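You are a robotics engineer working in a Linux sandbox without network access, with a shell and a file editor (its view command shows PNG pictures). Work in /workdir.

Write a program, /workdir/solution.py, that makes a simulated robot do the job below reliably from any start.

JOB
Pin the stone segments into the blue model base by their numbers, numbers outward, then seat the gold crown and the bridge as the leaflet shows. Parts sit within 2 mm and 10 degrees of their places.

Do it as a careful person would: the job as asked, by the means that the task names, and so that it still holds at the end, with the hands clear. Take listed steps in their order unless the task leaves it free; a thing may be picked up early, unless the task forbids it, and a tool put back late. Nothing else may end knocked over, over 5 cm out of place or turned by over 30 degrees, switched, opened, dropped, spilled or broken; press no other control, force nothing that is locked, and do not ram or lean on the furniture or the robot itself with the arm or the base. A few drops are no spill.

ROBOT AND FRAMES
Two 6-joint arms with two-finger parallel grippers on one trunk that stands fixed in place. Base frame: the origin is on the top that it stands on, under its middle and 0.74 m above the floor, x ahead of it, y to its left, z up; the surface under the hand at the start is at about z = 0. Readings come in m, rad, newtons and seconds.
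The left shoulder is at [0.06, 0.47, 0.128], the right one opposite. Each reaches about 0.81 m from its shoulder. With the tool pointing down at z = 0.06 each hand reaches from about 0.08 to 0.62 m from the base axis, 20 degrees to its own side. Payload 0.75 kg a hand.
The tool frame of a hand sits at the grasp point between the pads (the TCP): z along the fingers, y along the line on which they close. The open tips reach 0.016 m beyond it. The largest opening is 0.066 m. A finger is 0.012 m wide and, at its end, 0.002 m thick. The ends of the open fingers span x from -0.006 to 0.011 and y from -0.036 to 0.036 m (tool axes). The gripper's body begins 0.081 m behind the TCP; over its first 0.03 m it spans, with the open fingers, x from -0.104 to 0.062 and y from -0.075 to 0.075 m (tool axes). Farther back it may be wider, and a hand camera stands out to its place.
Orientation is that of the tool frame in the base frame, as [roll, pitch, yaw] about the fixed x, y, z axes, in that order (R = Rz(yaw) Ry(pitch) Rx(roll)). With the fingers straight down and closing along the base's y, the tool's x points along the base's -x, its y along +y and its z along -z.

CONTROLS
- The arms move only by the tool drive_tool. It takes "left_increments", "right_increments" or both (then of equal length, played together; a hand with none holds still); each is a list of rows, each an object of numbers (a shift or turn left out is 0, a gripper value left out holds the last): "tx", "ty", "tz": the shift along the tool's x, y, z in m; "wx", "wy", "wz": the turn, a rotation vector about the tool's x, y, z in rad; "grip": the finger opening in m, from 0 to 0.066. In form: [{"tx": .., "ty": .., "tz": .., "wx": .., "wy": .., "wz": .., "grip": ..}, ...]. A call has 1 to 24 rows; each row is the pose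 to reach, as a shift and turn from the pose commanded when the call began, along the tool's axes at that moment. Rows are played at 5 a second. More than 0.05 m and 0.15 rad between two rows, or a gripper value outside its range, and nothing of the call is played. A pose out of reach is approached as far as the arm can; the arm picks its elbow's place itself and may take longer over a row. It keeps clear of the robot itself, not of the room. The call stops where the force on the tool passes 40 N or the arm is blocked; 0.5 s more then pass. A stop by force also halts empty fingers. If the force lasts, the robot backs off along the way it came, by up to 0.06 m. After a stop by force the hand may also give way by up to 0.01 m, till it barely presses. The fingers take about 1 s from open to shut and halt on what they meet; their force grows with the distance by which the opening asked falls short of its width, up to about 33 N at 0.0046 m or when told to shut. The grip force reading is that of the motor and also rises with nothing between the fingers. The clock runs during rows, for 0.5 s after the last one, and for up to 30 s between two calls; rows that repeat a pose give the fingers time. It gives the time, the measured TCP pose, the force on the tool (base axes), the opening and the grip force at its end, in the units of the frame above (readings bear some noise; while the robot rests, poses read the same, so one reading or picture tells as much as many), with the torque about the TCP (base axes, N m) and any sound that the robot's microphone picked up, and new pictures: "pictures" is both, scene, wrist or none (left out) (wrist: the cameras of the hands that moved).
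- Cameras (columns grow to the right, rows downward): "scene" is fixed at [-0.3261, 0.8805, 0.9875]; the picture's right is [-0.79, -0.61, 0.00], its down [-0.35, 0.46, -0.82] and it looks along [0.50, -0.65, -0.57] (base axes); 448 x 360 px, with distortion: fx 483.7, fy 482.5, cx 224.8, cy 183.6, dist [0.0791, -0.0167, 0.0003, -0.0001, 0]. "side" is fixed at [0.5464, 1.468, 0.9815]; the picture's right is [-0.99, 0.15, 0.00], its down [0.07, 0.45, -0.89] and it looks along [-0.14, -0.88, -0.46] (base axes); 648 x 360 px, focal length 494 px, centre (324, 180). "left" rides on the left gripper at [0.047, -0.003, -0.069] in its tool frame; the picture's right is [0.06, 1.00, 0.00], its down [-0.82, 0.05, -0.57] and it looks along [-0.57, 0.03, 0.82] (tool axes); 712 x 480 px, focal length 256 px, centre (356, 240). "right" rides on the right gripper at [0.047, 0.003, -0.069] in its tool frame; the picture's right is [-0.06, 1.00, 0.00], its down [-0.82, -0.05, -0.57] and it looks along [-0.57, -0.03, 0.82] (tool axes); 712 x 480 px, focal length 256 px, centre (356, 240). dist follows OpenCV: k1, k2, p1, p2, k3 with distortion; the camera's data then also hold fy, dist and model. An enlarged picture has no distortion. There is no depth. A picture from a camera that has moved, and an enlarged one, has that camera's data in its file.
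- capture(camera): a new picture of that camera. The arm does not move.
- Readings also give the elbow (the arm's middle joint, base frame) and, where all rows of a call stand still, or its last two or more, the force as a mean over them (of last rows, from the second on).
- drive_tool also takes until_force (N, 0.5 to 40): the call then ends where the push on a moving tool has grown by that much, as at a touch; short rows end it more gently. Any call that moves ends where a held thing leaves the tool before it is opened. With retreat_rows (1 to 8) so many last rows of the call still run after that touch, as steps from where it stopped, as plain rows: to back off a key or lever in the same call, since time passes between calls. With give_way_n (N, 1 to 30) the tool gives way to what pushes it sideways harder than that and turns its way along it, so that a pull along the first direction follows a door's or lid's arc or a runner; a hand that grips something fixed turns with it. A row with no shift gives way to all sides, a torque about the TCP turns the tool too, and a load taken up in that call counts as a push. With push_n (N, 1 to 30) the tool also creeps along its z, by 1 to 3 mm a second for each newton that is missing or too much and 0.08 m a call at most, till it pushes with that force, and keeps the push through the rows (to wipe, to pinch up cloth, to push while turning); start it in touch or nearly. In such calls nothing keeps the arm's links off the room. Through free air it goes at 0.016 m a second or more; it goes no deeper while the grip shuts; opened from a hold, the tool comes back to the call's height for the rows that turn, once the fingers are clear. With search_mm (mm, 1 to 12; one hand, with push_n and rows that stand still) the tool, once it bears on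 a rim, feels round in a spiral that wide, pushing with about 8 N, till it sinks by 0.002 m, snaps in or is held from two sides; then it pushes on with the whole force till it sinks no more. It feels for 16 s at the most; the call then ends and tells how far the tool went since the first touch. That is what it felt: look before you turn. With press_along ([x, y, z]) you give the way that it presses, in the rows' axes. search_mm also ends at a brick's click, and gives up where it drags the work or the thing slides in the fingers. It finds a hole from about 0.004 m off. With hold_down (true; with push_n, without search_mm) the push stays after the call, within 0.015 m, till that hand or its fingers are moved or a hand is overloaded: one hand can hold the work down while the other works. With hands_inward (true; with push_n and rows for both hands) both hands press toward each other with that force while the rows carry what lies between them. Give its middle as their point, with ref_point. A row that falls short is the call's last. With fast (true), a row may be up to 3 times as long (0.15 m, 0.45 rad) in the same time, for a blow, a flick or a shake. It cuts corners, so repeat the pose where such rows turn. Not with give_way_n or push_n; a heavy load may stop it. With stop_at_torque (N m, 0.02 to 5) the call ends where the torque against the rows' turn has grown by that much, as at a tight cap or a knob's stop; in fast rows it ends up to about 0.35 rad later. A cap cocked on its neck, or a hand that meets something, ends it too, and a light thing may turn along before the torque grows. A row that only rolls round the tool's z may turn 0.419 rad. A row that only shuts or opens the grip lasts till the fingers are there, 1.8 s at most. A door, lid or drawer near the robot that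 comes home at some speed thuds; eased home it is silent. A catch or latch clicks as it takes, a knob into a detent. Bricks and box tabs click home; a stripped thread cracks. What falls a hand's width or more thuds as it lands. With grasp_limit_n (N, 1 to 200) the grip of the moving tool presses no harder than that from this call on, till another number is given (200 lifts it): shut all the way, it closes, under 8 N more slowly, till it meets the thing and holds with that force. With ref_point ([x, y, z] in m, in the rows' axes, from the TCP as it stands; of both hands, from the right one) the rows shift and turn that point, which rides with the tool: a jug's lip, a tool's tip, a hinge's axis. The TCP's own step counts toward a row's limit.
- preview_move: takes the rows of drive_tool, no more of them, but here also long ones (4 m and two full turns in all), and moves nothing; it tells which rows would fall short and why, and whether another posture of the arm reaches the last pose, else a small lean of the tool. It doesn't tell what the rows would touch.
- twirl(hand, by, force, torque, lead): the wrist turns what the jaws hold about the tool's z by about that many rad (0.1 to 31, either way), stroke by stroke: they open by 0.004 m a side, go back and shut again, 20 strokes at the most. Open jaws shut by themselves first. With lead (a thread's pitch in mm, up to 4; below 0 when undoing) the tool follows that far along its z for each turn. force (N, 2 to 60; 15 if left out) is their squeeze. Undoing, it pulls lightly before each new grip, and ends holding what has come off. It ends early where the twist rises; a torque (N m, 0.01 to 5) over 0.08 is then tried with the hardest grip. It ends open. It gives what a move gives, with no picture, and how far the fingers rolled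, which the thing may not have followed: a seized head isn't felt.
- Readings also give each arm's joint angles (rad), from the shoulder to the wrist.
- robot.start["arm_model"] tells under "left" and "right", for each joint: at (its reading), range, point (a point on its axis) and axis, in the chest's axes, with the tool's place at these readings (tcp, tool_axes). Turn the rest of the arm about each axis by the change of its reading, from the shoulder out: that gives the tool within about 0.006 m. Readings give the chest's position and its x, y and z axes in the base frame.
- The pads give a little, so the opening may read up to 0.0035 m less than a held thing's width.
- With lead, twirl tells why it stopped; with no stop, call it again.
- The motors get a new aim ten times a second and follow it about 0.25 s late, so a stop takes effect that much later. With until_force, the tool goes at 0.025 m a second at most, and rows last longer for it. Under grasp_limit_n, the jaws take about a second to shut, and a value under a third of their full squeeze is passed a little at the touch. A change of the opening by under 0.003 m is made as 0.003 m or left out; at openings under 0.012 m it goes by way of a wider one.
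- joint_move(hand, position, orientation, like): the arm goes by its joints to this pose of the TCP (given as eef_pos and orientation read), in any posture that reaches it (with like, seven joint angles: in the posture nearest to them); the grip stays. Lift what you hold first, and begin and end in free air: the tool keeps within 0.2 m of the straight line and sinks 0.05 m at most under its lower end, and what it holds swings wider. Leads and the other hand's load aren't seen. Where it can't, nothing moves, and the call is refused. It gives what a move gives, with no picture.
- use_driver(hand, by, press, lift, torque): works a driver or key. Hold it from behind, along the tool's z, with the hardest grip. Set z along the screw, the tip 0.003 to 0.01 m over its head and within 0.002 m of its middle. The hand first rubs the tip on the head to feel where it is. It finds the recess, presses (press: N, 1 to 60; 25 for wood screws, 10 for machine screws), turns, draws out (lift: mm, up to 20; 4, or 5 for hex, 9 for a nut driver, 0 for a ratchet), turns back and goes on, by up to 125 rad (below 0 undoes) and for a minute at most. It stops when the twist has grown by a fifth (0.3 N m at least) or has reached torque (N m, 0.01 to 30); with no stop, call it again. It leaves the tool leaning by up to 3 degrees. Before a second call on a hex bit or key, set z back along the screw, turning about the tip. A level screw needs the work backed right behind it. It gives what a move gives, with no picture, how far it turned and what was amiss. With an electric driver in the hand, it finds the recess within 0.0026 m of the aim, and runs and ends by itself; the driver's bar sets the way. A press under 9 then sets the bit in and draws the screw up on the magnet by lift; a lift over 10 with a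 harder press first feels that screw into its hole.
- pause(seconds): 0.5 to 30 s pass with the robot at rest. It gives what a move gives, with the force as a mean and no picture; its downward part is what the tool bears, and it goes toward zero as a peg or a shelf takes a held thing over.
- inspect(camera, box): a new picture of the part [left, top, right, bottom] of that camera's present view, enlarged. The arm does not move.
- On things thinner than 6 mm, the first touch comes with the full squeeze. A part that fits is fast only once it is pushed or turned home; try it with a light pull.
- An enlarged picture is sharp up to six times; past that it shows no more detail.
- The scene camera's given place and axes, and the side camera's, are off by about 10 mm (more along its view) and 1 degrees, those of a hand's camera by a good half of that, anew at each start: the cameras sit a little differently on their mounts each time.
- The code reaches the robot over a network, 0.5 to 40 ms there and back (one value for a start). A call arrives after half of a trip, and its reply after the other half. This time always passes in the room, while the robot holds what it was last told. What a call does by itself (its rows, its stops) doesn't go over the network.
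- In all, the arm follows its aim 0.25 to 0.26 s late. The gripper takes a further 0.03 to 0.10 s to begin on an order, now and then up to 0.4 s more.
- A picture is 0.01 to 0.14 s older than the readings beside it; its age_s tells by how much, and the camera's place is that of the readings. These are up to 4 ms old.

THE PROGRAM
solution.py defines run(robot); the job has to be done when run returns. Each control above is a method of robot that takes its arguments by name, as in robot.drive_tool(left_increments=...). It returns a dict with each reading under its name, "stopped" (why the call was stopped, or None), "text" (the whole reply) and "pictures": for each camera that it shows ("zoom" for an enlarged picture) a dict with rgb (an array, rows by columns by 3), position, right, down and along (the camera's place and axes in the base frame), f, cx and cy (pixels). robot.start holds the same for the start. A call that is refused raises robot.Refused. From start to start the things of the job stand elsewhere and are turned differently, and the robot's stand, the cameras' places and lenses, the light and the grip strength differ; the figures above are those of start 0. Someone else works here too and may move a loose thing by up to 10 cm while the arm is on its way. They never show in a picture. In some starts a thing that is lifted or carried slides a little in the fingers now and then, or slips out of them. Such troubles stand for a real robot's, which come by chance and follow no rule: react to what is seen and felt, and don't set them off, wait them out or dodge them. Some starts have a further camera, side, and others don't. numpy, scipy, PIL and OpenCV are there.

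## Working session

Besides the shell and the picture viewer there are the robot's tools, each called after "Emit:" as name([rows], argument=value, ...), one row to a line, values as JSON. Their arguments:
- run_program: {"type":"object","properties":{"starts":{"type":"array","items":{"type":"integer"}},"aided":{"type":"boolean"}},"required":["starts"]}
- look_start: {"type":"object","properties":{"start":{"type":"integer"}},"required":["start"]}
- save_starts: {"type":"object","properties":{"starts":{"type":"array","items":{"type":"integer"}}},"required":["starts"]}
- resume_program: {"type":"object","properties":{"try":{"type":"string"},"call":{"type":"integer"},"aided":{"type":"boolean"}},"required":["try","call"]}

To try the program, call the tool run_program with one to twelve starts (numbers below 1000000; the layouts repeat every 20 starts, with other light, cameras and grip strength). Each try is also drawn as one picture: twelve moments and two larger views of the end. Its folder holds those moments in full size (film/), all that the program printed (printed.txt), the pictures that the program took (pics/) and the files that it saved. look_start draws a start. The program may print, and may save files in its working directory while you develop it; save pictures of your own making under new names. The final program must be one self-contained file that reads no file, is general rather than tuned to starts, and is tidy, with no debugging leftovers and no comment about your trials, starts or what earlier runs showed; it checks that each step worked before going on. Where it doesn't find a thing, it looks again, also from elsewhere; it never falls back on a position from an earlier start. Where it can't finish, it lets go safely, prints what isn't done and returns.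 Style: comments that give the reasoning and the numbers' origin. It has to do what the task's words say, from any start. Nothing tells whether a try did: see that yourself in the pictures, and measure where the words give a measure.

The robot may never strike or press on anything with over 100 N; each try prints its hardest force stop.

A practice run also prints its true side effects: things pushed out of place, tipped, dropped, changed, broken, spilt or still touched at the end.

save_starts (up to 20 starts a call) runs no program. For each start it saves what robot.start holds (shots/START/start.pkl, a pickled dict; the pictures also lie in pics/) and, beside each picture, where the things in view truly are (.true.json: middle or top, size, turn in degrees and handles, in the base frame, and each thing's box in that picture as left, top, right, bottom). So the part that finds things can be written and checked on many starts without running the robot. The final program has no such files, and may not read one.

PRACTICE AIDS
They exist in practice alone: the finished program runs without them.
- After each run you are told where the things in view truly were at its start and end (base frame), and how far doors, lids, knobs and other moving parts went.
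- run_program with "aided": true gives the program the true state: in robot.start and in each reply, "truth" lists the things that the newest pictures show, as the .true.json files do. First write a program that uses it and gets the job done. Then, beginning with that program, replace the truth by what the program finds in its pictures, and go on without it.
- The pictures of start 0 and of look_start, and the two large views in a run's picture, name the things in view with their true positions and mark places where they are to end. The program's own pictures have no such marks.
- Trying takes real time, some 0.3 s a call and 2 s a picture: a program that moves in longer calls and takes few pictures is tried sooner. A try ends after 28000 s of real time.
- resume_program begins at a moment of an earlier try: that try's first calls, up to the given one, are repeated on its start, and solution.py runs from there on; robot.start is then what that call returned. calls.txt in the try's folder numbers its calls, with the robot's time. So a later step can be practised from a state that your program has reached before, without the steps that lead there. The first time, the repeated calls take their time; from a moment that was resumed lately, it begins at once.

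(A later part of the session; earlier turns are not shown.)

```bash
cd /workdir/dev; cat src/l_planning.py src/n_handling.py
```

```text
# ---------------------------------------------------------------------------
# Choosing grips, and places at which to change them
# ---------------------------------------------------------------------------

HOVER = 30 * MM         # lifts a pin, or the fingertips, clear of the tallest teeth
SPARE_OPENING = 9 * MM  # of the fingers round a part; in the crowded arch, half of it
SQUEEZE = 1.2 * MM      # by which the opening reads less than the width of a held part


@dataclass
class Grips:
    """Poses of the hand in a part's axes, the part's width in each, and how poorly each holds."""
    poses: np.ndarray
    widths: np.ndarray
    costs: np.ndarray

    def __add__(self, other):
        return Grips(*(np.concatenate([getattr(self, key), getattr(other, key)]) for key in ("poses", "widths", "costs")))


def faces_to_pinch(name):
    """Pairs of faces (mm): the turn from y to across them, their middle, half sizes and distance, and a cost."""
    if name in SEGMENTS:
        left, right = CUTS[name]
        inner = right[0] + PROFILE[0][0] * np.sin(right[2] * DEG)
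        # The cut faces slant, and they can't be held once there is a neighbour.
        return [(0, (0, 0, 5.5), (inner, 5.5), 16.2, 0), (90, (0, 0, 7), (7, 7), right[0] - left[0] + 1, 1)]
    middle, length = PARTS[name].middle / MM, np.ptp(PARTS[name].corners[:, 0]) / MM
    return [(0, (0, 0, 3.2), (4, 2.5), 10.6, 0), (90, (*middle[:2], 3.2), (4, 2.5), length, 0.5)]


@lru_cache(maxsize=None)
def grips_for(name):
    """Grips from all round each pair of faces, with the fingertips well on them."""
    pitches = np.array([0, 12, 25, 35, 42, 48, 55, 65, 78, 90, 115, 132, 138, 155]) * DEG
    pitches = np.r_[pitches, -pitches[1:], np.pi] if name in COVERS else np.r_[pitches[:11], -pitches[1:11]]
    # The hand may stop a millimetre or two short, so what counts is the strip just behind the tips.
    pad = FINGER_TIP + np.array([(x, 0, z) for x in np.linspace(-5.5, 5.5, 7) for z in (0, -1.5, -3)]) * MM
    poses, widths, costs = [], [], []
    for angle, middle, halves, width, cost in faces_to_pinch(name):
        faces = shift(*np.multiply(middle, MM)) @ turn("z", angle * DEG)
        for flip, pitch, x, z in product((0, np.pi), pitches, np.arange(-3, 4), (-0.25, 0.3)):
            hand = shift(x * MM, 0, z * halves[1] * MM) @ turn("z", flip) @ turn("y", pitch) @ FINGERS_DOWN @ shift(*-FINGER_TIP)
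            share = np.clip((halves - abs(carry(hand, pad)[:, ::2]) / MM) / 1.5 + 0.5, 0, 1).prod(1).mean()
            if share > 0.36:
                poses.append(faces @ hand)
                widths.append(width * MM)
                costs.append(cost + 1.5 * (1 - share) + 0.08 * abs(x))
    return Grips(np.array(poses), np.array(widths), np.array(costs))


def raised(hand, height):
    """The hand drawn up and away between its fingers' planes."""
    across = hand[..., :3, 1]
    moved = np.array(hand)
    moved[..., :3, 3] += height * unit(np.array([0, 0, 1]) - across * across[..., 2:])
    return moved


def room_to_work(mover, hand, width, spare, ignore):
    """The room for a hand to come down to a pose and leave it, shut on a part or opened."""
    joints = joints_for(np.array([raised(hand, height) for height in (0, 5 * MM, 13 * MM, HOVER)]))
    return min(mover.room(joints, opening, ignore, loaded=False) for opening in (width - SQUEEZE, width + spare))


@dataclass(eq=False)
class Place:
    """A pose for a part, on the table or in the axes of the Thing that holds it there."""
    local: np.ndarray
    holder: Thing = None
    depth: float = 0.0      # how far the pin or the stump goes in

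    @property
    def pose(self):
        return self.local if self.holder is None else self.holder.pose @ self.local

    @property
    def poised(self):
        """The height from which a part is aimed: a pin just over its slot, a cap just over the teeth beside it."""
        return max(self.depth + 1.8 * MM, 9 * MM)

    @property
    def slack(self):
        """How far above its place a part may be let go: a pin with 7 mm in its slot slides home."""
        return max(self.depth - 7 * MM, 0)


class Route:
    """The cheapest way of a part to its seat, through up to two stops at which the grip is changed.

    The costs of each grip at each place begin as hopeful ones, from the arm's posture alone.
    Only those on the best route are checked for room, until that route stays the best.
    """
    STOP_COST = 3.0

    def __init__(self, mover, grips, start, seats, stops, ignore, leeway):
        """Without a start (a Place), the part is in the hand by the last of the grips.

        The leeway is how much of the margins round things may be used up.
        """
        self.mover, self.grips, self.start, self.ignore, self.leeway = mover, grips, start, ignore, leeway
        self.places = seats + stops + ([start] if start else [])
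        self.seats, self.stops = np.arange(len(seats)), len(seats) + np.arange(len(stops))
        poses = np.array([shift(0, 0, place.slack) @ place.pose for place in self.places])
        self.hands = poses[:, None] @ grips.poses
        self.costs = np.full(self.hands.shape[:2], np.inf)
        # Leant by over 60 degrees, the hand's body would meet the table.
        upright = self.hands[..., 2, 2] < -0.5
        self.costs[upright] = self.posture_costs(self.hands[upright])
        self.checked = np.zeros(self.costs.shape, bool)

    def posture_costs(self, hands):
        joints = joints_for(hands)
        corners = hand_points(0.022)[ConvexHull(hand_points(0.022)).vertices]
        height = (hands[:, 2, :3] @ corners.T + hands[:, 2, 3:] + allowance(corners)).min(1) - TABLE_MARGIN
        usable = self.mover.possible(joints) & self.mover.possible(joints_for(raised(hands, HOVER))) & (height > -0.5 * MM)
        spare = np.minimum(joints - JOINT_LOW, JOINT_HIGH - joints).min(1)
        return np.where(usable, 0.6 * np.arccos(-hands[:, 2, 2].clip(-1, 1)) ** 3 + 4 * np.maximum(0.2 - spare, 0), np.inf)

    def check(self, place, grip):
        """Adds the cost of tight room to a grip at a place."""
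        spare = SPARE_OPENING / 2 if place in self.seats or self.leeway > MM else SPARE_OPENING
        room = room_to_work(self.mover, self.hands[place, grip], self.grips.widths[grip], spare, self.ignore)
        self.checked[place, grip] = True
        self.costs[place, grip] += 0.8 * max(1 - room / MM, 0) ** 1.5 if room > -self.leeway else np.inf
        if room < -self.leeway - 6 * MM:      # then moving the fingertips a little won't help
            self.costs[place, abs(self.grips.poses[:, :3, :3] - self.grips.poses[grip, :3, :3]).max((1, 2)) < 1e-6] = np.inf

    def cheapest(self):
        """The cost of the best route by the costs so far, and its steps: (place, grip) to take and to put."""
        taking = self.costs + self.grips.costs
        seat = self.seats[self.costs[self.seats].argmin(0)]
        onward, stages = self.costs[self.seats].min(0), []
        for _ in range(2 if len(self.stops) else 0):
            totals = taking[self.stops] + onward
            via = self.costs[self.stops] + totals.min(1)[:, None] + self.STOP_COST
            stages.append((via.min(0) < onward, via.argmin(0), totals.argmin(1)))
            onward = np.minimum(onward, via.min(0))
        if self.start:
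            grip = np.argmin(taking[-1] + onward)
            cost, steps = taking[-1, grip] + onward[grip], [(len(self.places) - 1, grip)]
        else:
            grip, cost, steps = len(onward) - 1, onward[-1], []
        for stopping, stop_for, grip_from in reversed(stages):
            if stopping[grip]:
                stop = stop_for[grip]
                steps += [(self.stops[stop], grip), (self.stops[stop], grip_from[stop])]
                grip = grip_from[stop]
        return cost, steps + [(seat[grip], grip)]

    def first_step(self):
        """The cost of the best route, the number of its first grip and the Place to put the part."""
        for _ in range(2500):
            cost, steps = self.cheapest()
            if not np.isfinite(cost):
                break
            unchecked = [step for step in steps if not self.checked[step]]
            if not unchecked:
                place, grip = steps[1 if self.start else 0]
                return cost, grip, self.places[place]
            for step in unchecked:
                self.check(*step)
        return np.inf, None, None


# ---------------------------------------------------------------------------
# Picking up and putting in
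# ---------------------------------------------------------------------------

PIN_LENGTH = -PIN[-1][2] * MM
STUMP_HEIGHT = 4.2 * MM
LEVEL = (0.3 * DEG, 0.3 * DEG)      # how well the calibration tells the level


def depth_of(name):
    return PIN_LENGTH if name in SEGMENTS else STUMP_HEIGHT


class Handler:
    """Moves parts from place to place."""

    def __init__(self, scout):
        self.scout, self.mover, self.arm, self.scene = scout, scout.mover, scout.arm, scout.scene
        self.held = None        # the name of the part in the hand
        self.in_hand = None     # its Fit in the hand's axes

    def seats(self, name):
        return [Place(ON_BASE[name] @ turn("z", half), self.scene.base, depth_of(name))
                for half in ((0, np.pi) if name == "crown" else (0,))]

    def rack_places(self, name):
        scene = self.scene
        places = [Place(slot @ turn("z", half), rack, PIN_LENGTH)
                  for rack in scene.racks for slot in rack.shape.slots for half in (0, np.pi) if name in SEGMENTS]
        others = list(scene.parts.values()) + scene.spots
        return [place for place in places if clearances(place.pose[None, :3, 3] + (0, 0, 5 * MM), others)[0] > 12 * MM]

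    def table_places(self, name):
        # A segment would not stay standing on its pin.
        steady = rests(name)[1:] if name in SEGMENTS else rests(name)
        return [Place(shift(*point, 0) @ turn("z", yaw) @ rest)
                for point in self.scene.free for yaw in np.arange(8) * np.pi / 4 for rest in steady]

    def plan(self, name):
        """The grip (pose and width) for a part, and the Place to take it to next."""
        grips, start, ignore = grips_for(name), None, []
        if self.held:
            grips += Grips(inverse(self.in_hand.pose)[None], np.array([self.arm.opening + SQUEEZE]), np.zeros(1))
        else:
            part = self.scene.parts[name]
            start, ignore = Place(part.pose), [part]
            # What lies on the table shows its height there better than the calibration does.
            foot = carry(part.pose, part.shape.corners)[:, 2].min()
            if foot < 3 * MM:
                start = Place(shift(0, 0, -foot) @ part.pose)
        racks, table = self.rack_places(name), self.table_places(name)
        # First the quick search; last one in which a finger may brush what lies close by.
        for stops, leeway, limit in ((racks, 0.5 * MM, 6.5), (racks + table, 0.5 * MM, 20), (racks + table, 2.8 * MM, np.inf)):
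            cost, grip, place = Route(self.mover, grips, start, self.seats(name), stops, ignore, leeway).first_step()
            if cost < limit:
                dev(" plan", name, "cost %.1f" % cost, "tilt %d" % (np.arccos(-grips.poses[grip][2, 2]) / DEG), "w %.0f" % (grips.widths[grip] / MM), "to", "table" if place.holder is None else "base" if place.holder is self.scene.base else "rack")  # dev
                return grips.poses[grip], grips.widths[grip], place
        raise Trouble("there is no way to take it to its place")

    def opening_for(self, hand, width, ignore):
        """The widest opening round a part for which there is room."""
        spares = np.array([1.0, 0.75, 0.5]) * SPARE_OPENING
        return width + next((spare for spare in spares if room_to_work(self.mover, hand, width, spare, ignore) > 0), spares[-1])

    def pick(self, name, grip, width):
        arm, part = self.arm, self.scene.parts[name]
        arm.set_grip(self.opening_for(part.pose @ grip, width, [part]))
        self.mover.travel(raised(part.pose @ grip, HOVER))
        self.scout.measure(part, spread(1.0 * MM, 2 * DEG))
        hand = part.pose @ grip
        arm.settle(raised(hand, 3 * MM), shift(*FINGER_TIP), 1.0 * MM)
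        # Too deep is better than too high. A tip may rest on the table here, which says nothing about the joints.
        for _ in range(3):
            arm.slide(raised(hand, -0.6 * MM), learn=False)
            if (carry(arm.pose, FINGER_TIP) - carry(hand, FINGER_TIP))[2] < 0.6 * MM:
                break
        expected = inverse(arm.pose) @ part.pose
        arm.set_grip(0, grasp_limit_n=20)
        dev(" grip %.1f of %.1f" % (arm.opening / MM, width / MM), arm.reply["right_grasp_force"])  # dev
        # The pads give by up to 3.5 mm.
        if not -4.5 * MM < arm.opening - width < 2.5 * MM:
            raise Lost(part)
        del self.scene.parts[name]
        # The fingers centre it between them.
        expected[1, 3] -= (expected @ grip)[1, 3]
        self.hold(name, Fit(expected, spread(0.8 * MM, 3 * DEG)))
        arm.slide(raised(arm.pose, HOVER))
        self.measure_load()

    def hold(self, name, fit):
        self.held, self.in_hand = name, fit
        self.arm.load = carry(fit.pose, PARTS[name].corners) if name else np.zeros((0, 3))

    @property
    def load(self):
        return Thing(PARTS[self.held], self.arm.pose @ self.in_hand.pose)

    def search_load(self):
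        """The Fit of a part that has slid by up to 8 mm, or swung, along the fingers' faces."""
        arm, shape = self.arm, PARTS[self.held]
        view = self.scout.view_of(carry(arm.pose, FINGER_TIP), 30 * MM, [])
        slides = np.array([(x, 0, z) for x in np.arange(-8, 8.1, 0.8) for z in np.arange(-6, 9.1, 1.5)]) * MM @ arm.pose[:3, :3].T
        starts = []
        for angle in np.arange(-90, 91, 5) * DEG:
            pose = arm.pose @ shift(*FINGER_TIP) @ turn("y", angle) @ shift(*-FINGER_TIP) @ self.in_hand.pose
            search = EdgeSearch(view.picture, shape, pose, view.blockers)
            if len(search.shown) > 30:
                scores = search.contrasts(pose, slides) - 0.1 * abs(angle)
                starts += [(scores[i], shift(*slides[i]) @ pose) for i in np.argsort(-scores)[:6]]
        doubt, fits = spread(np.array([1.2, 0.4, 1.5]) * MM, np.array([2, 4, 3]) * DEG), []
        for _, pose in sorted(starts, key=lambda start: -start[0])[:36]:
            for _ in range(2):
                fit = fit_edges(view.picture, shape, seen_from(inverse(arm.pose), Fit(inverse(arm.pose) @ pose, doubt)), view.blockers, pose, 6)
                pose = fit.pose
            fits.append(fit)
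        fit = max(fits, key=lambda fit: fit.match)
        devfit(view.picture, shape, Fit(self.load.pose, fit.cov), fit, view.blockers)  # dev
        return fit

    def measure_load(self):
        """Finds how the part sits between the fingers now."""
        arm, last = self.arm, self.in_hand
        if arm.has_lost_load():
            raise Trouble("it has slipped out of the fingers")
        prior = Fit(last.pose, last.cov + spread(np.array([0.4, 0.15, 0.4]) * MM, np.array([0.6, 1.5, 0.6]) * DEG))
        fit = self.scout.sighting(PARTS[self.held], seen_from(inverse(arm.pose), prior), self.scene.solids)
        if fit.match < 0.8:
            found = self.search_load()
            fit = found if found.match > fit.match + 0.06 else fit
            dev("  swung", round(fit.match, 2), fmt(inverse(arm.pose @ last.pose) @ fit.pose))  # dev
            if fit.match < 0.66:
                raise Trouble("it does not show between the fingers")
        self.hold(self.held, seen_from(arm.pose, fit))
        distance, angle = gap_between(last.pose, self.in_hand.pose)
        if distance > 2.5 * MM or angle > 6 * DEG:
            raise NoWay("it has slid in the fingers")

    def hand_for(self, place, x=0.0, y=0.0, z=0.0):
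        """The hand's pose that has the part so far beside (in its own axes) and above a place."""
        return shift(0, 0, z) @ place.pose @ shift(x, y, 0) @ inverse(self.in_hand.pose)

    def offset(self, place):
        """Where the held part's leading end is, against where it is to be, in the place's axes."""
        end = np.array([0, 0, -place.depth if self.held in SEGMENTS else 0])
        return carry(inverse(place.pose) @ self.load.pose, end) - end

    def put(self, place):
        arm, name = self.arm, self.held
        # Its neighbour is a millimetre away, so a segment comes down a little to the other side.
        aside = -1.2 * MM if place.holder is self.scene.base and name in SEGMENTS else 0
        self.mover.travel(self.hand_for(place, x=aside, z=HOVER + place.slack * 2))
        self.measure_load()
        if place.holder is None:
            arm.slide(self.hand_for(place, z=4 * MM))
            arm.slide(self.hand_for(place), learn=False)
        else:
            self.scout.measure(place.holder, spread(2.5 * MM, (*LEVEL, 2 * DEG)), [self.load])
            arm.slide(self.hand_for(place, x=aside, z=place.poised + 0.7 * MM))
            self.insert(place)
        self.release(place)

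    def insert(self, place):
        """Lowers the held part into its place; where it lands on the rim, it tries beside that."""
        arm, depth = self.arm, place.depth
        end = shift(0, 0, -depth if self.held in SEGMENTS else 0)
        snapshot((self, place), "insert %s" % self.held)  # dev
        drift = np.zeros(2)
        # The taper catches from about 0.8 mm off across the pin, which is also what pictures may err by.
        for attempt, x in enumerate(np.array([0, 0.8, -0.8, 0, 1.5, -1.5, 0.6, -0.6, 2.2, -2.2]) * MM):
            if attempt % 3 == 0:
                self.scout.measure(place.holder, spread(0.6 * MM, (*LEVEL, 0.5 * DEG)), [self.load])
                self.measure_load()
            arm.settle(self.hand_for(place, x, 0, place.poised), self.in_hand.pose @ end, np.array([0.5, 0.8, 1.0]) * MM, tries=4)
            dev("  over", (self.offset(place) / MM).round(1))  # dev
            arm.slide(self.hand_for(place, *((x, 0) - drift), depth - 3.5 * MM), learn=False)
            dev("  in", (self.offset(place) / MM).round(1), arm.reply["right_ft_force"])  # dev
            drift += 0.5 * (self.offset(place)[:2] - (x, 0))
            if self.offset(place)[2] < depth - 1.5 * MM:
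                arm.slide(self.hand_for(place, *self.offset(place)[:2] / 2, place.slack - 1 * MM), learn=False)
                dev("  down", (self.offset(place) / MM).round(1), arm.reply["right_ft_force"])  # dev
                self.measure_load()
                dev("  seen", (self.offset(place) / MM).round(1))  # dev
                if self.offset(place)[2] < place.slack + 1.5 * MM:
                    return
            arm.slide(self.hand_for(place, x, 0, place.poised))
        raise Trouble("it does not go in")

    def release(self, place):
        arm, name = self.arm, self.held
        part = Part(PARTS[name], place.pose, holder=place.holder)
        self.hold(None, None)
        arm.set_grip(self.opening_for(arm.pose, arm.opening + SQUEEZE, []))
        self.scene.parts[name] = part
        arm.slide(raised(arm.pose, HOVER))
        if place.holder is not self.scene.base:
            self.scout.measure(part, spread(1.5 * MM, 3 * DEG))
            dev("  left", fmt(inverse(place.pose) @ part.pose))  # dev
            # A slot places a part better than one picture does.
            distance, angle = error_of(name, part.pose, place.pose)
            if place.holder and distance < 1.5 * MM and angle < 4 * DEG:
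                part.pose = place.pose

    def set_down(self):
        """Lets the held part go just over a bare patch of table, whichever way up it is."""
        arm, mover = self.arm, self.mover
        for point, pose in product(self.scene.free, orientations(heading(arm.pose) + np.pi + np.arange(8) * np.pi / 4, (0, 0.4, -0.4), (0,))):
            pose = shift(*point - carry(pose, FINGER_TIP)[:2], TABLE_MARGIN - mover.lowest(pose)) @ pose
            if mover.room(joints_for(np.array([pose, raised(pose, HOVER)])), arm.opening + 2 * SPARE_OPENING, loaded=False) > -MM:
                with suppress(NoWay):
                    mover.travel(raised(pose, HOVER))
                    arm.slide(raised(pose, -TABLE_MARGIN), learn=False)
                    self.hold(None, None)
                    arm.set_grip(arm.opening + 2 * SPARE_OPENING)
                    return arm.slide(raised(pose, 40 * MM))
        raise Trouble("there is no room to set it down")

    def press(self, name, depth):
        """Pushes a part home with the shut fingertips; the soft joints make about a newton of each millimetre."""
        arm, part = self.arm, self.scene.parts[name]
        top = carry(part.pose, (0, 0, part.shape.corners[:, 2].max()))
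        arm.set_grip(0)
        for pose in orientations(heading(part.pose) + np.array([1, 3, 0, 2]) * np.pi / 2, (0, 0.3, -0.3), (0,)):
            pose[:3, 3] = top - pose[:3, :3] @ FINGER_TIP
            if self.mover.room(joints_for(np.array([pose, raised(pose, HOVER)])), ignore=[part]) > -MM:
                self.mover.travel(raised(pose, HOVER))
                self.scout.measure(self.scene.base, spread(1.5 * MM, (*LEVEL, 1 * DEG)))
                pose[:3, 3] += carry(part.pose, (0, 0, part.shape.corners[:, 2].max())) - top
                arm.settle(raised(pose, 9 * MM), shift(*FINGER_TIP), 1.0 * MM)
                arm.slide(raised(pose, -depth), pace=0.004, learn=False)
                dev("  pressed", arm.reply["right_ft_force"], fmt(inverse(pose) @ arm.pose))  # dev
                return arm.slide(raised(pose, HOVER))

    def suits(self, place):
        """Whether the grip, as it has turned out, leaves the hand room at a place."""
        hand, width = self.hand_for(place, z=place.slack), self.arm.opening + SQUEEZE
        return room_to_work(self.mover, hand, width, SPARE_OPENING / 2, []) > -1.2 * MM

    def install(self, name):
        """Takes a part to its seat, changing the grip on the way if need be."""
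        place = None
        for _ in range(12):
            try:
                if not self.held:
                    grip, width, place = self.plan(name)
                    self.pick(name, grip, width)
                if not place or not self.suits(place):
                    place = self.plan(name)[2]
                self.put(place)
                if place.holder is self.scene.base:
                    return
            except NoWay as reason:
                dev("NOWAY", reason)  # dev
                print(f"Planning anew for part {name}: {reason}.")
        raise Trouble("no grip suits its place")
```

```bash
cd /workdir/dev; cat src/m_scout.py src/o_job.py
```

```text
# ---------------------------------------------------------------------------
# Keeping track of where everything is
# ---------------------------------------------------------------------------

@dataclass(eq=False)
class Part(Thing):
    holder: Thing = None    # the base, a rack or the stand, if it sits in one


SPOT = Shape([Loft([circle(18, z) for z in (0, 36)], "stone", spacing=50)])     # holds any part, however it lies


class Scene:
    """What is known to be on the table."""

    def __init__(self):
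        self.wall = SHOULDER[1] - FOOT_RADIUS
        self.base = None
        self.leaflets, self.racks, self.stands, self.clutter = [], [], [], []
        self.parts = {}     # by name; not the one in the hand
        self.spots = []     # what looks like a part but has no name yet
        self.free = np.zeros((0, 2))    # points with bare table all round

    @property
    def solids(self):
        """The things whose shapes are known."""
        return ([self.base] if self.base else []) + self.racks + self.stands + list(self.parts.values())

    @property
    def things(self):
        return self.solids + self.leaflets + self.spots + self.clutter

    @property
    def seated(self):
        return [name for name, part in self.parts.items() if part.holder is self.base]

    def move(self, thing, pose):
        """Gives a thing a new pose, with all that sits in it."""
        for part in self.parts.values():
            if part.holder is thing:
                part.pose = pose @ inverse(thing.pose) @ part.pose
        thing.pose = pose

    def level_at(self, point):
        """The height of what a loose part would rest on at a point."""
        plumb = np.array([(*point[:2], z) for z in np.arange(0.5, 32) * MM])
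        inside = np.min([thing.distances(plumb, 1.0) for thing in [self.base] + self.racks + self.stands], axis=0) < 0
        return plumb[inside, 2].max(initial=0.0)

    def sockets(self, name):
        """The poses in which a part may sit in the base or a rack."""
        slots = [(self.base, SLOTS.values())] + [(rack, rack.shape.slots) for rack in self.racks]
        return [holder.pose @ slot @ turn("z", half) for half in (0, np.pi)
                for holder, each in (slots if name in SEGMENTS else [(self.base, [ON_BASE[name]])]) for slot in each]

    def holder_of(self, name, pose):
        """The base if a part is in its seat, else the rack that it stands in, if any."""
        distance, angle = error_of(name, pose, self.base.pose @ ON_BASE[name])
        if distance < 4 * MM and angle < 10 * DEG:
            return self.base
        return next((rack for rack in self.racks if pose[2, 2] > 0.95 and rack.distances(pose[None, :3, 3], 1.0)[0] < 3 * MM), None)


def around(point, reach):
    return point + reach * np.vstack([np.eye(3), -np.eye(3)])


def same_bar(one, other):
    """Whether two racks or stands are one and the same, perhaps turned end for end."""
    return (one.shape is other.shape and np.linalg.norm(one.middle - other.middle) < 7 * MM
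            and abs(one.pose[:3, 0] @ other.pose[:3, 1]) < 0.1)


class Scout:
    """Looks about with the hand camera, and keeps the Scene up to date."""

    def __init__(self, mover):
        self.mover, self.arm, self.scene = mover, mover.arm, mover.scene
        self.tint = None
        self.overviews = []

    def colours(self, picture):
        return Colours(picture, self.tint)

    def locate_base(self):
        """Looks over the table from above until something like the base shows; returns its middle."""
        for x, y, z, yaw, pitch in ((0.27, -0.27, 0.27, 0, 0.15), (0.27, -0.15, 0.27, 0, 0.0), (0.22, -0.22, 0.22, 0.3, 0.5),
                                    (0.28, -0.36, 0.26, 0, 0.2), (0.26, -0.05, 0.26, 0, 0.3)):
            self.mover.travel(shift(x, y, z) @ turn("z", yaw) @ turn("y", pitch) @ FINGERS_DOWN)
            picture = self.arm.look()
            self.overviews.append(picture)
            if self.tint is None:
                self.tint = table_tint(picture)
            # Before the calibration, places may be 25 mm off.
            self.scene.leaflets = find_leaflets([self.colours(view) for view in self.overviews], 25 * MM)
            found = find_base(self.colours(picture), self.scene.leaflets)
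            if found is not None and self.scene.leaflets:
                return found.pose[:3, 3] if isinstance(found, Fit) else found
        raise Trouble("the base was not found")

    def view_fingers(self, middle):
        """Two Fits of the hand in the camera's axes; where the ground behind is too dark, it moves on."""
        views = []
        for count, opening in enumerate((0.022, 0.046, 0.03, 0.056, 0.016, 0.04)):
            self.arm.set_grip(opening)
            fit = find_fingers(self.arm)
            if fit:
                views.append(fit)
                self.arm.camera = inverse(fit.pose)
            elif count:
                self.mover.look_from(middle + (0, 0, 0.05), sight_line(2.4 * count, 0.3), 0.2)
            if len(views) == 2:
                return views
        raise Trouble("the fingers could not be made out")

    def calibrate(self):
        """Looks at the fingers, and at the base from all round, until the views agree."""
        arm, mover = self.arm, self.mover
        middle = self.locate_base()
        finger_views, base_views, base = self.view_fingers(middle), [], None
        arm.set_grip(WIDE_OPEN)
        # Each view bends the joints differently: yaw of the hand, its lean, and the camera's distance.
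        for count, (yaw, pitch, roll, distance) in enumerate(3 * [
                (0, 0.2, 0, 0.2), (1.2, -0.3, 0.2, 0.17), (2.4, 0.3, 0, 0.17), (0, 0.75, 0.3, 0.24), (0, -0.35, 0, 0.17),
                (-1.2, -0.3, -0.2, 0.17), (-2.4, 0.3, 0, 0.17), (-1.3, 0.5, 0.4, 0.2)]):
            pose = turn("z", bearing(middle) + yaw) @ turn("y", pitch) @ turn("x", roll) @ FINGERS_DOWN
            pose[:3, 3] = middle - pose[:3, :3] @ (arm.camera[:3, 3] + distance * np.array([-0.25, 0, 0.97]))
            if mover.room(joints_for(pose)) < 12 * MM or mover.lowest(pose) < 0.07:
                continue
            mover.travel(pose)
            picture = arm.look(middle + circle(0.06 if len(base_views) > 2 else 0.075, 0))
            fit = find_base(self.colours(picture), self.scene.leaflets)
            if not isinstance(fit, Fit):
                middle = self.locate_base() if fit is None else fit
                continue
            if len(base_views) > 2 and np.linalg.norm((fit.pose - base)[:2, 3]) > 12 * MM:
                base_views = []     # it has been moved
            base_views.append((picture.reading, seen_from(picture.pose, fit)))
            base, misfits = calibrate(arm, finger_views, base_views, fit.pose)
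            middle = base[:3, 3]
            if count >= 6 and (misfits < 6).sum() >= 5:
                self.scene.base = Thing(BASE, base)
                dev("calibrated", misfits.round(1))  # dev
                return
        raise Trouble("the views of the base do not agree")

    def wide_views(self, twist):
        """The Colours of wide pictures that cover the table between them."""
        arm, mover = self.arm, self.mover
        for x, y in ((0.3, -0.45), (0.36, -0.2), (0.33, 0.0), (0.14, -0.06), (0.06, -0.22)):
            for x_less, pitch in product((0, 0.03, 0.06), (0.15, 0.4, -0.1, 0.65)):
                pose = turn("y", pitch) @ turn("z", twist) @ FINGERS_DOWN
                pose[:3, 3] = (x - x_less, y, 0) - pose[:3, :3] @ (arm.camera[:3, 3] + 0.29 * np.array([-0.12, 0, 0.99]))
                if mover.room(joints_for(pose)) > 10 * MM:
                    with suppress(NoWay):
                        mover.travel(pose)
                        self.overviews.append(arm.look())
                        break
        pictures, self.overviews = self.overviews, []
        for picture in pictures:    # some may date from before the calibration
            picture.pose, picture.hand = arm.camera_pose(picture.reading), link_poses(picture.reading + arm.offsets)[3]
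        return [self.colours(picture) for picture in pictures]

    def follow_base(self, views):
        """Finds the base anew in the view that is most nearly above it, should it have been moved."""
        scene = self.scene
        fits = [(view.picture, find_base(view, scene.leaflets, scene.seated)) for view in views]
        fits = [(unit(picture.eye - fit.pose[:3, 3])[2], fit.pose) for picture, fit in fits if isinstance(fit, Fit)]
        if fits:
            pose = max(fits, key=lambda fit: fit[0])[1]
            scene.move(scene.base, shift(*pose[:2, 3], BASE_TOP) @ turn("z", heading(pose)))

    def survey(self, views):
        """Maps the table anew; parts are taken to lie where they did, unless the table is bare there."""
        scene = self.scene
        scene.leaflets = find_leaflets(views, 6 * MM) or scene.leaflets
        scene.wall = min(find_wall(views), SHOULDER[1] - FOOT_RADIUS)
        self.follow_base(views)
        plan = Plan(views, scene.leaflets + OWN_PARTS + [scene.base] + [scene.parts[name] for name in scene.seated])
        old = scene.racks + scene.stands
        scene.racks, scene.stands = ([next((known for known in old if same_bar(known, bar)), bar) for bar in bars]
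                                     for bars in (plan.racks(), plan.stands()))
        scene.parts = {name: part for name, part in scene.parts.items()
                       if (part.holder in scene.solids if part.holder else not plan.is_bare(part.middle))}
        scene.spots = []
        self.mark_spots(views, "warm")
        self.map_ground(views)
        dev("survey", len(scene.racks), len(scene.stands), len(scene.spots), len(scene.clutter), len(scene.free), round(scene.wall, 3))  # dev

    def mark_spots(self, views, kind):
        scene = self.scene
        spots = Plan(views, scene.leaflets + OWN_PARTS + list(scene.parts.values()), rim=4).spots(kind)
        # The other job's parts lie beyond y = 0.2.
        scene.spots += [Thing(SPOT, shift(*spot[:2], scene.level_at(spot))) for spot in spots if spot[1] < 0.2]

    def map_ground(self, views):
        scene = self.scene
        scene.clutter, scene.free = Plan(views, OWN_PARTS + scene.solids + scene.leaflets + scene.spots).ground()

    def view_of(self, middle, reach, subjects):
        """A close View, from where the hand is, of the things at a point."""
        picture = self.arm.look(around(middle, reach))
        return View(self.colours(picture), [thing for thing in self.scene.solids if thing not in subjects])

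    def guesses_at(self, spot, names):
        """Looks at a spot from above, then at what seems to be its number, until one guess stands out."""
        scene, views, guesses = self.scene, [], []
        level = spot.pose[2, 3]
        middle, sight = spot.pose[:3, 3] + (0, 0, 12 * MM), sight_line(bearing(spot.middle), 0.2)
        for aside in (0.25, -0.6, 0.9, 2.5):
            try:
                self.mover.look_from(middle, sight, 0.12, [spot])
            except NoWay:
                break
            views.append(self.view_of(middle, (24 if guesses else 32) * MM, []))
            for leaning in (False, True):
                if not guesses or np.mean(guesses[0].matches) < 0.8:
                    guesses += first_guesses(views[0], names, middle, level, scene.sockets, leaning)
                if not guesses:
                    return []
                guesses = best_guesses(guesses, views, names)
            best = guesses[0]
            lead = best.score - max([guess.score for guess in guesses[1:]], default=-np.inf)
            dev(" view", best.name, np.round(best.matches, 2), round(best.score), round(min(lead, 999)), best.read)  # dev
            if len(views) > 1 and (lead > (25 if best.read else 60) or np.mean(best.matches) < 0.6):
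                break
            middle, outward = carry(best.fit.pose, PARTS[best.name].middle), best.fit.pose[:3, 1]
            sight = sight_line(np.arctan2(-outward[1], -outward[0]) + aside, 0.9 if outward[2] < 0.7 else 0.5)
        return [guess for guess in guesses if np.mean(guess.matches) > 0.72]

    def name_spots(self, names):
        """Turns spots into the named parts. Those whose numbers were read have the first claim to their names."""
        scene = self.scene
        found = [(spot, self.guesses_at(spot, names)) for spot in sorted(scene.spots, key=lambda spot: bearing(spot.middle))]
        for spot, guesses in sorted((pair for pair in found if pair[1]), key=lambda pair: (not pair[1][0].read, -np.mean(pair[1][0].matches))):
            guess = next((guess for guess in guesses if guess.name not in scene.parts), None)
            if guess:
                part = Part(PARTS[guess.name], guess.fit.pose, holder=scene.holder_of(guess.name, guess.fit.pose))
                # One part may have shown as two spots.
                if all(np.linalg.norm(part.middle - other.middle) > 5 * MM for other in scene.parts.values()):
                    scene.parts[guess.name] = part
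                scene.spots.remove(spot)

    def find_caps(self, stand, names):
        """Finds out which way round the stand is, and what sits on it."""
        scene, ways = self.scene, []
        self.mover.look_from(stand.middle, sight_line(bearing(stand.middle), 0.35), 0.14, [stand] + scene.spots)
        view = self.view_of(stand.middle, 48 * MM, [stand])
        for half in (0, np.pi):
            fit = fit_edges(view.picture, STAND, Fit(stand.pose @ turn("z", half), spread(2.5 * MM, (0.3 * DEG, 0.3 * DEG, 2 * DEG))), view.blockers)
            caps = [Guess(name, Fit(fit.pose @ ON_STAND[name], spread(0.8 * MM, 2 * DEG))).weigh([view])
                    for name in COVERS if name in names]
            ways.append((sum(cap.score for cap in caps) + 200 * fit.match, fit, caps))
        _, fit, caps = max(ways, key=lambda way: way[0])
        dev("stand", round(fit.match, 2), [round(way[0]) for way in ways], [(cap.name, round(cap.fit.match, 2), round(cap.score)) for cap in caps])  # dev
        scene.move(stand, fit.pose)
        for cap in caps:
            if cap.fit.match > 0.7 and cap.score > -30:
                scene.parts[cap.name] = Part(PARTS[cap.name], cap.fit.pose, holder=stand)
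                scene.spots = [spot for spot in scene.spots if np.linalg.norm((spot.middle - cap.fit.pose[:3, 3])[:2]) > 20 * MM]

    def explore(self, twist, held):
        """Maps the table, and finds the parts that are neither known nor held."""
        scene = self.scene

        def missing():
            return [name for name in PARTS if name not in scene.parts and name != held]

        views = self.wide_views(twist)
        self.survey(views)
        for stand in scene.stands:
            if any(name in COVERS for name in missing()):
                with suppress(NoWay):
                    self.find_caps(stand, missing())
        if "bridge" in missing():
            self.mark_spots(views, "porcelain")
        if missing():
            self.name_spots(missing())
        if scene.spots and not missing():
            scene.spots = []
            self.map_ground(views)

    def sighting(self, shape, prior, blockers):
        """Fits a shape to a new picture, taken from where the hand is."""
        picture = self.arm.look(carry(prior.pose, shape.middle + 1.1 * (shape.corners - shape.middle) + 3 * MM * unit(shape.corners - shape.middle)))
        blockers = [hand_in(picture)] + [thing for thing in blockers if in_sight(picture, thing)]
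        fit = fit_edges(picture, shape, prior, blockers)
        devfit(picture, shape, prior, fit, blockers)  # dev
        return fit

    def measure(self, thing, doubt, load=()):
        """Corrects a thing's pose as seen from here, which cancels what the calibration leaves."""
        others = [other for other in self.scene.solids if other is not thing]
        prior = Fit(thing.pose if isinstance(thing, Part) else levelled(thing.pose), doubt)
        fit = self.sighting(BASE_FACE if thing is self.scene.base else thing.shape, prior, others + list(load))
        if fit.match < 0.7:
            raise Lost(thing)
        self.scene.move(thing, fit.pose)

    def height_in_seat(self, name):
        """Looks from outside at a part in the base, and tells how much too high it stands."""
        scene, part = self.scene, self.scene.parts[name]
        inward = heading(scene.base.pose @ ON_BASE[name]) - np.pi / 2
        for aside in (0.0, -0.7, 0.7):
            sight = sight_line(inward + aside, 0.9)
            way = part.middle - self.arm.camera_pose(self.arm.reading)[:3, 3]
            if aside or unit(way) @ sight < 0.85 or np.linalg.norm(way) > 0.16:
                self.mover.look_from(part.middle, sight, 0.12, [scene.base] + [scene.parts[each] for each in scene.seated])
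            self.measure(scene.base, spread(1.5 * MM, (*LEVEL, 1 * DEG)))
            seat = scene.base.pose @ ON_BASE[name]
            view = self.view_of(part.middle, part.shape.radius + 3 * MM, [part])
            # On its pin or stump it can only be too high, and that shows well from the side.
            fits = [fit_edges(view.picture, part.shape, Fit(shift(0, 0, z * MM) @ seat, spread(np.array([0.4, 0.4, 1.2]) * MM, 2 * DEG)), view.blockers)
                    for z in (0, 2, 4, 6)]
            fit = max(fits, key=lambda fit: fit.match)
            error = inverse(seat) @ fit.pose
            digit = view.digit_match(name, fit.pose) if name in SEGMENTS else None
            devfit(view.picture, part.shape, Fit(seat, fit.cov), fit, view.blockers)  # dev
            dev("  check", name, "m%.2f" % fit.match, fmt(error), digit and round(float(digit), 2))  # dev
            # The job allows 2 mm and 10 degrees; the rest is for what a picture may err by.
            if (fit.match > 0.72 and np.linalg.norm(error[:2, 3]) < 1.4 * MM and gap_between(seat, fit.pose)[1] < 7 * DEG
                    and (digit is None or digit > 0.66)):
                return error[2, 3]
        raise Lost(part)


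# ---------------------------------------------------------------------------
# The job
# ---------------------------------------------------------------------------

class Job:
    # So many troubles with one part, and it is left out.
    PATIENCE = 10

    def __init__(self, robot):
        self.arm, self.scene = Arm(robot), Scene()
        self.mover = Mover(self.arm, self.scene)
        self.scout = Scout(self.mover)
        self.handler = Handler(self.scout)
        self.mapped = False     # whether the Scene is up to date
        self.current = None     # the name of the part that is being worked on
        self.checked = set()    # the parts that were last seen well seated
        self.troubles = dict.fromkeys([None, *PARTS], 0)
        self.troubles_in_hand = 0

    def check(self, name):
        """Makes sure that a part sits right; one that stands high is pressed, and else taken out again."""
        self.current = name
        self.checked.discard(name)
        for depth in (6 * MM, 14 * MM, 0):
            if self.scout.height_in_seat(name) < 1.2 * MM:
                return self.checked.add(name)
            if depth:
                self.handler.press(name, depth)
        self.scene.parts[name].holder = None
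        raise Trouble("it does not go home")

    def wanted(self):
        """The parts, in the leaflet's order, that are not given up; a cap also needs what it covers."""
        return [name for name in PARTS if all(self.troubles[each] < self.PATIENCE for each in (name, *COVERS.get(name, ())))]

    def assemble(self):
        """Goes on from whatever state the work is in, to its end."""
        scene, handler = self.scene, self.handler
        if not scene.base:
            self.scout.calibrate()
        if not self.mapped:
            if not handler.held:
                self.arm.set_grip(WIDE_OPEN)
            # Each survey holds the camera differently, so that the fingers hide something else.
            self.scout.explore(0.5 * np.sin(2.4 * sum(self.troubles.values())), handler.held)
            self.mapped = True
        dev(sorted(map(str, scene.parts)))  # dev
        if handler.held and (self.troubles_in_hand > 1 or handler.held not in self.wanted()):
            handler.set_down()
            raise Trouble("it has been set down for a new grip")
        for name in self.wanted():
            if name not in scene.seated:
                self.current = name
                dev("==", name)  # dev
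                snapshot(self, "install %s" % name)  # dev
                if name not in scene.parts and name != handler.held:
                    raise Trouble("it has not been found")
                handler.install(name)
                self.check(name)
            elif name not in self.checked:
                self.check(name)
        # A later step may have upset an earlier one.
        dev("== final")  # dev
        snapshot(self, "final")  # dev
        for name in sorted(self.wanted(), key=lambda name: COVERS.get(name, (name,))[-1]):
            self.check(name)

    def recover(self, trouble):
        """Gets the hand clear, and forgets what may no longer be true."""
        arm, scene, handler = self.arm, self.scene, self.handler
        self.troubles[self.current] += 1
        self.mapped = False
        self.mover.refused = self.mover.refused[:0]
        if arm.has_lost_load():
            handler.hold(None, None)
        self.troubles_in_hand = self.troubles_in_hand + 1 if handler.held else 0
        for name, part in list(scene.parts.items()):
            if part is getattr(trouble, "thing", None) or (name == self.current and part.holder is not scene.base):
                del scene.parts[name]
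                self.checked.discard(name)
                scene.spots.append(Thing(SPOT, shift(*part.middle[:2], scene.level_at(part.middle))))
        self.lift()

    def lift(self):
        """Draws the hand straight up out of whatever it is among, without what it was not meant to hold."""
        arm = self.arm
        with suppress(Trouble):
            if not self.handler.held and arm.grip == 0:
                arm.set_grip(arm.opening + SPARE_OPENING)
            if self.mover.lowest(arm.pose) < Mover.CRUISE_HEIGHT - 20 * MM:
                arm.slide(raised(arm.pose, HOVER))

    def work(self):
        while self.troubles[None] < self.PATIENCE and sum(self.troubles.values()) < 4 * self.PATIENCE:
            try:
                return self.assemble()
            except Exception as trouble:    # whatever it was, the remedy is to get clear and look again
                if DEV["calls"] > DEV.get("limit", 1e9): raise  # dev
                dev("TROUBLE", trouble if isinstance(trouble, Trouble) else "!!" + traceback.format_exc()[-900:])  # dev
                print(f"Looking again (part {self.current}): {trouble}.")
                self.recover(trouble)
                snapshot(self, "trouble")  # dev

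    def withdraw(self):
        """Sets down what is still held, and takes the hand well away from the model."""
        with suppress(Trouble):
            if self.handler.held:
                self.handler.set_down()
        self.lift()
        with suppress(Trouble):
            self.mover.travel(link_poses(HUB_JOINTS)[3])


def run(robot):
    park_left_arm(robot)
    job = Job(robot)
    job.work()
    job.withdraw()
    undone = [str(name) for name in PARTS if name not in job.checked]
    print("Not done: seating " + ", ".join(undone) + "." if undone else "All nine segments, the crown and the bridge are seated.")
```

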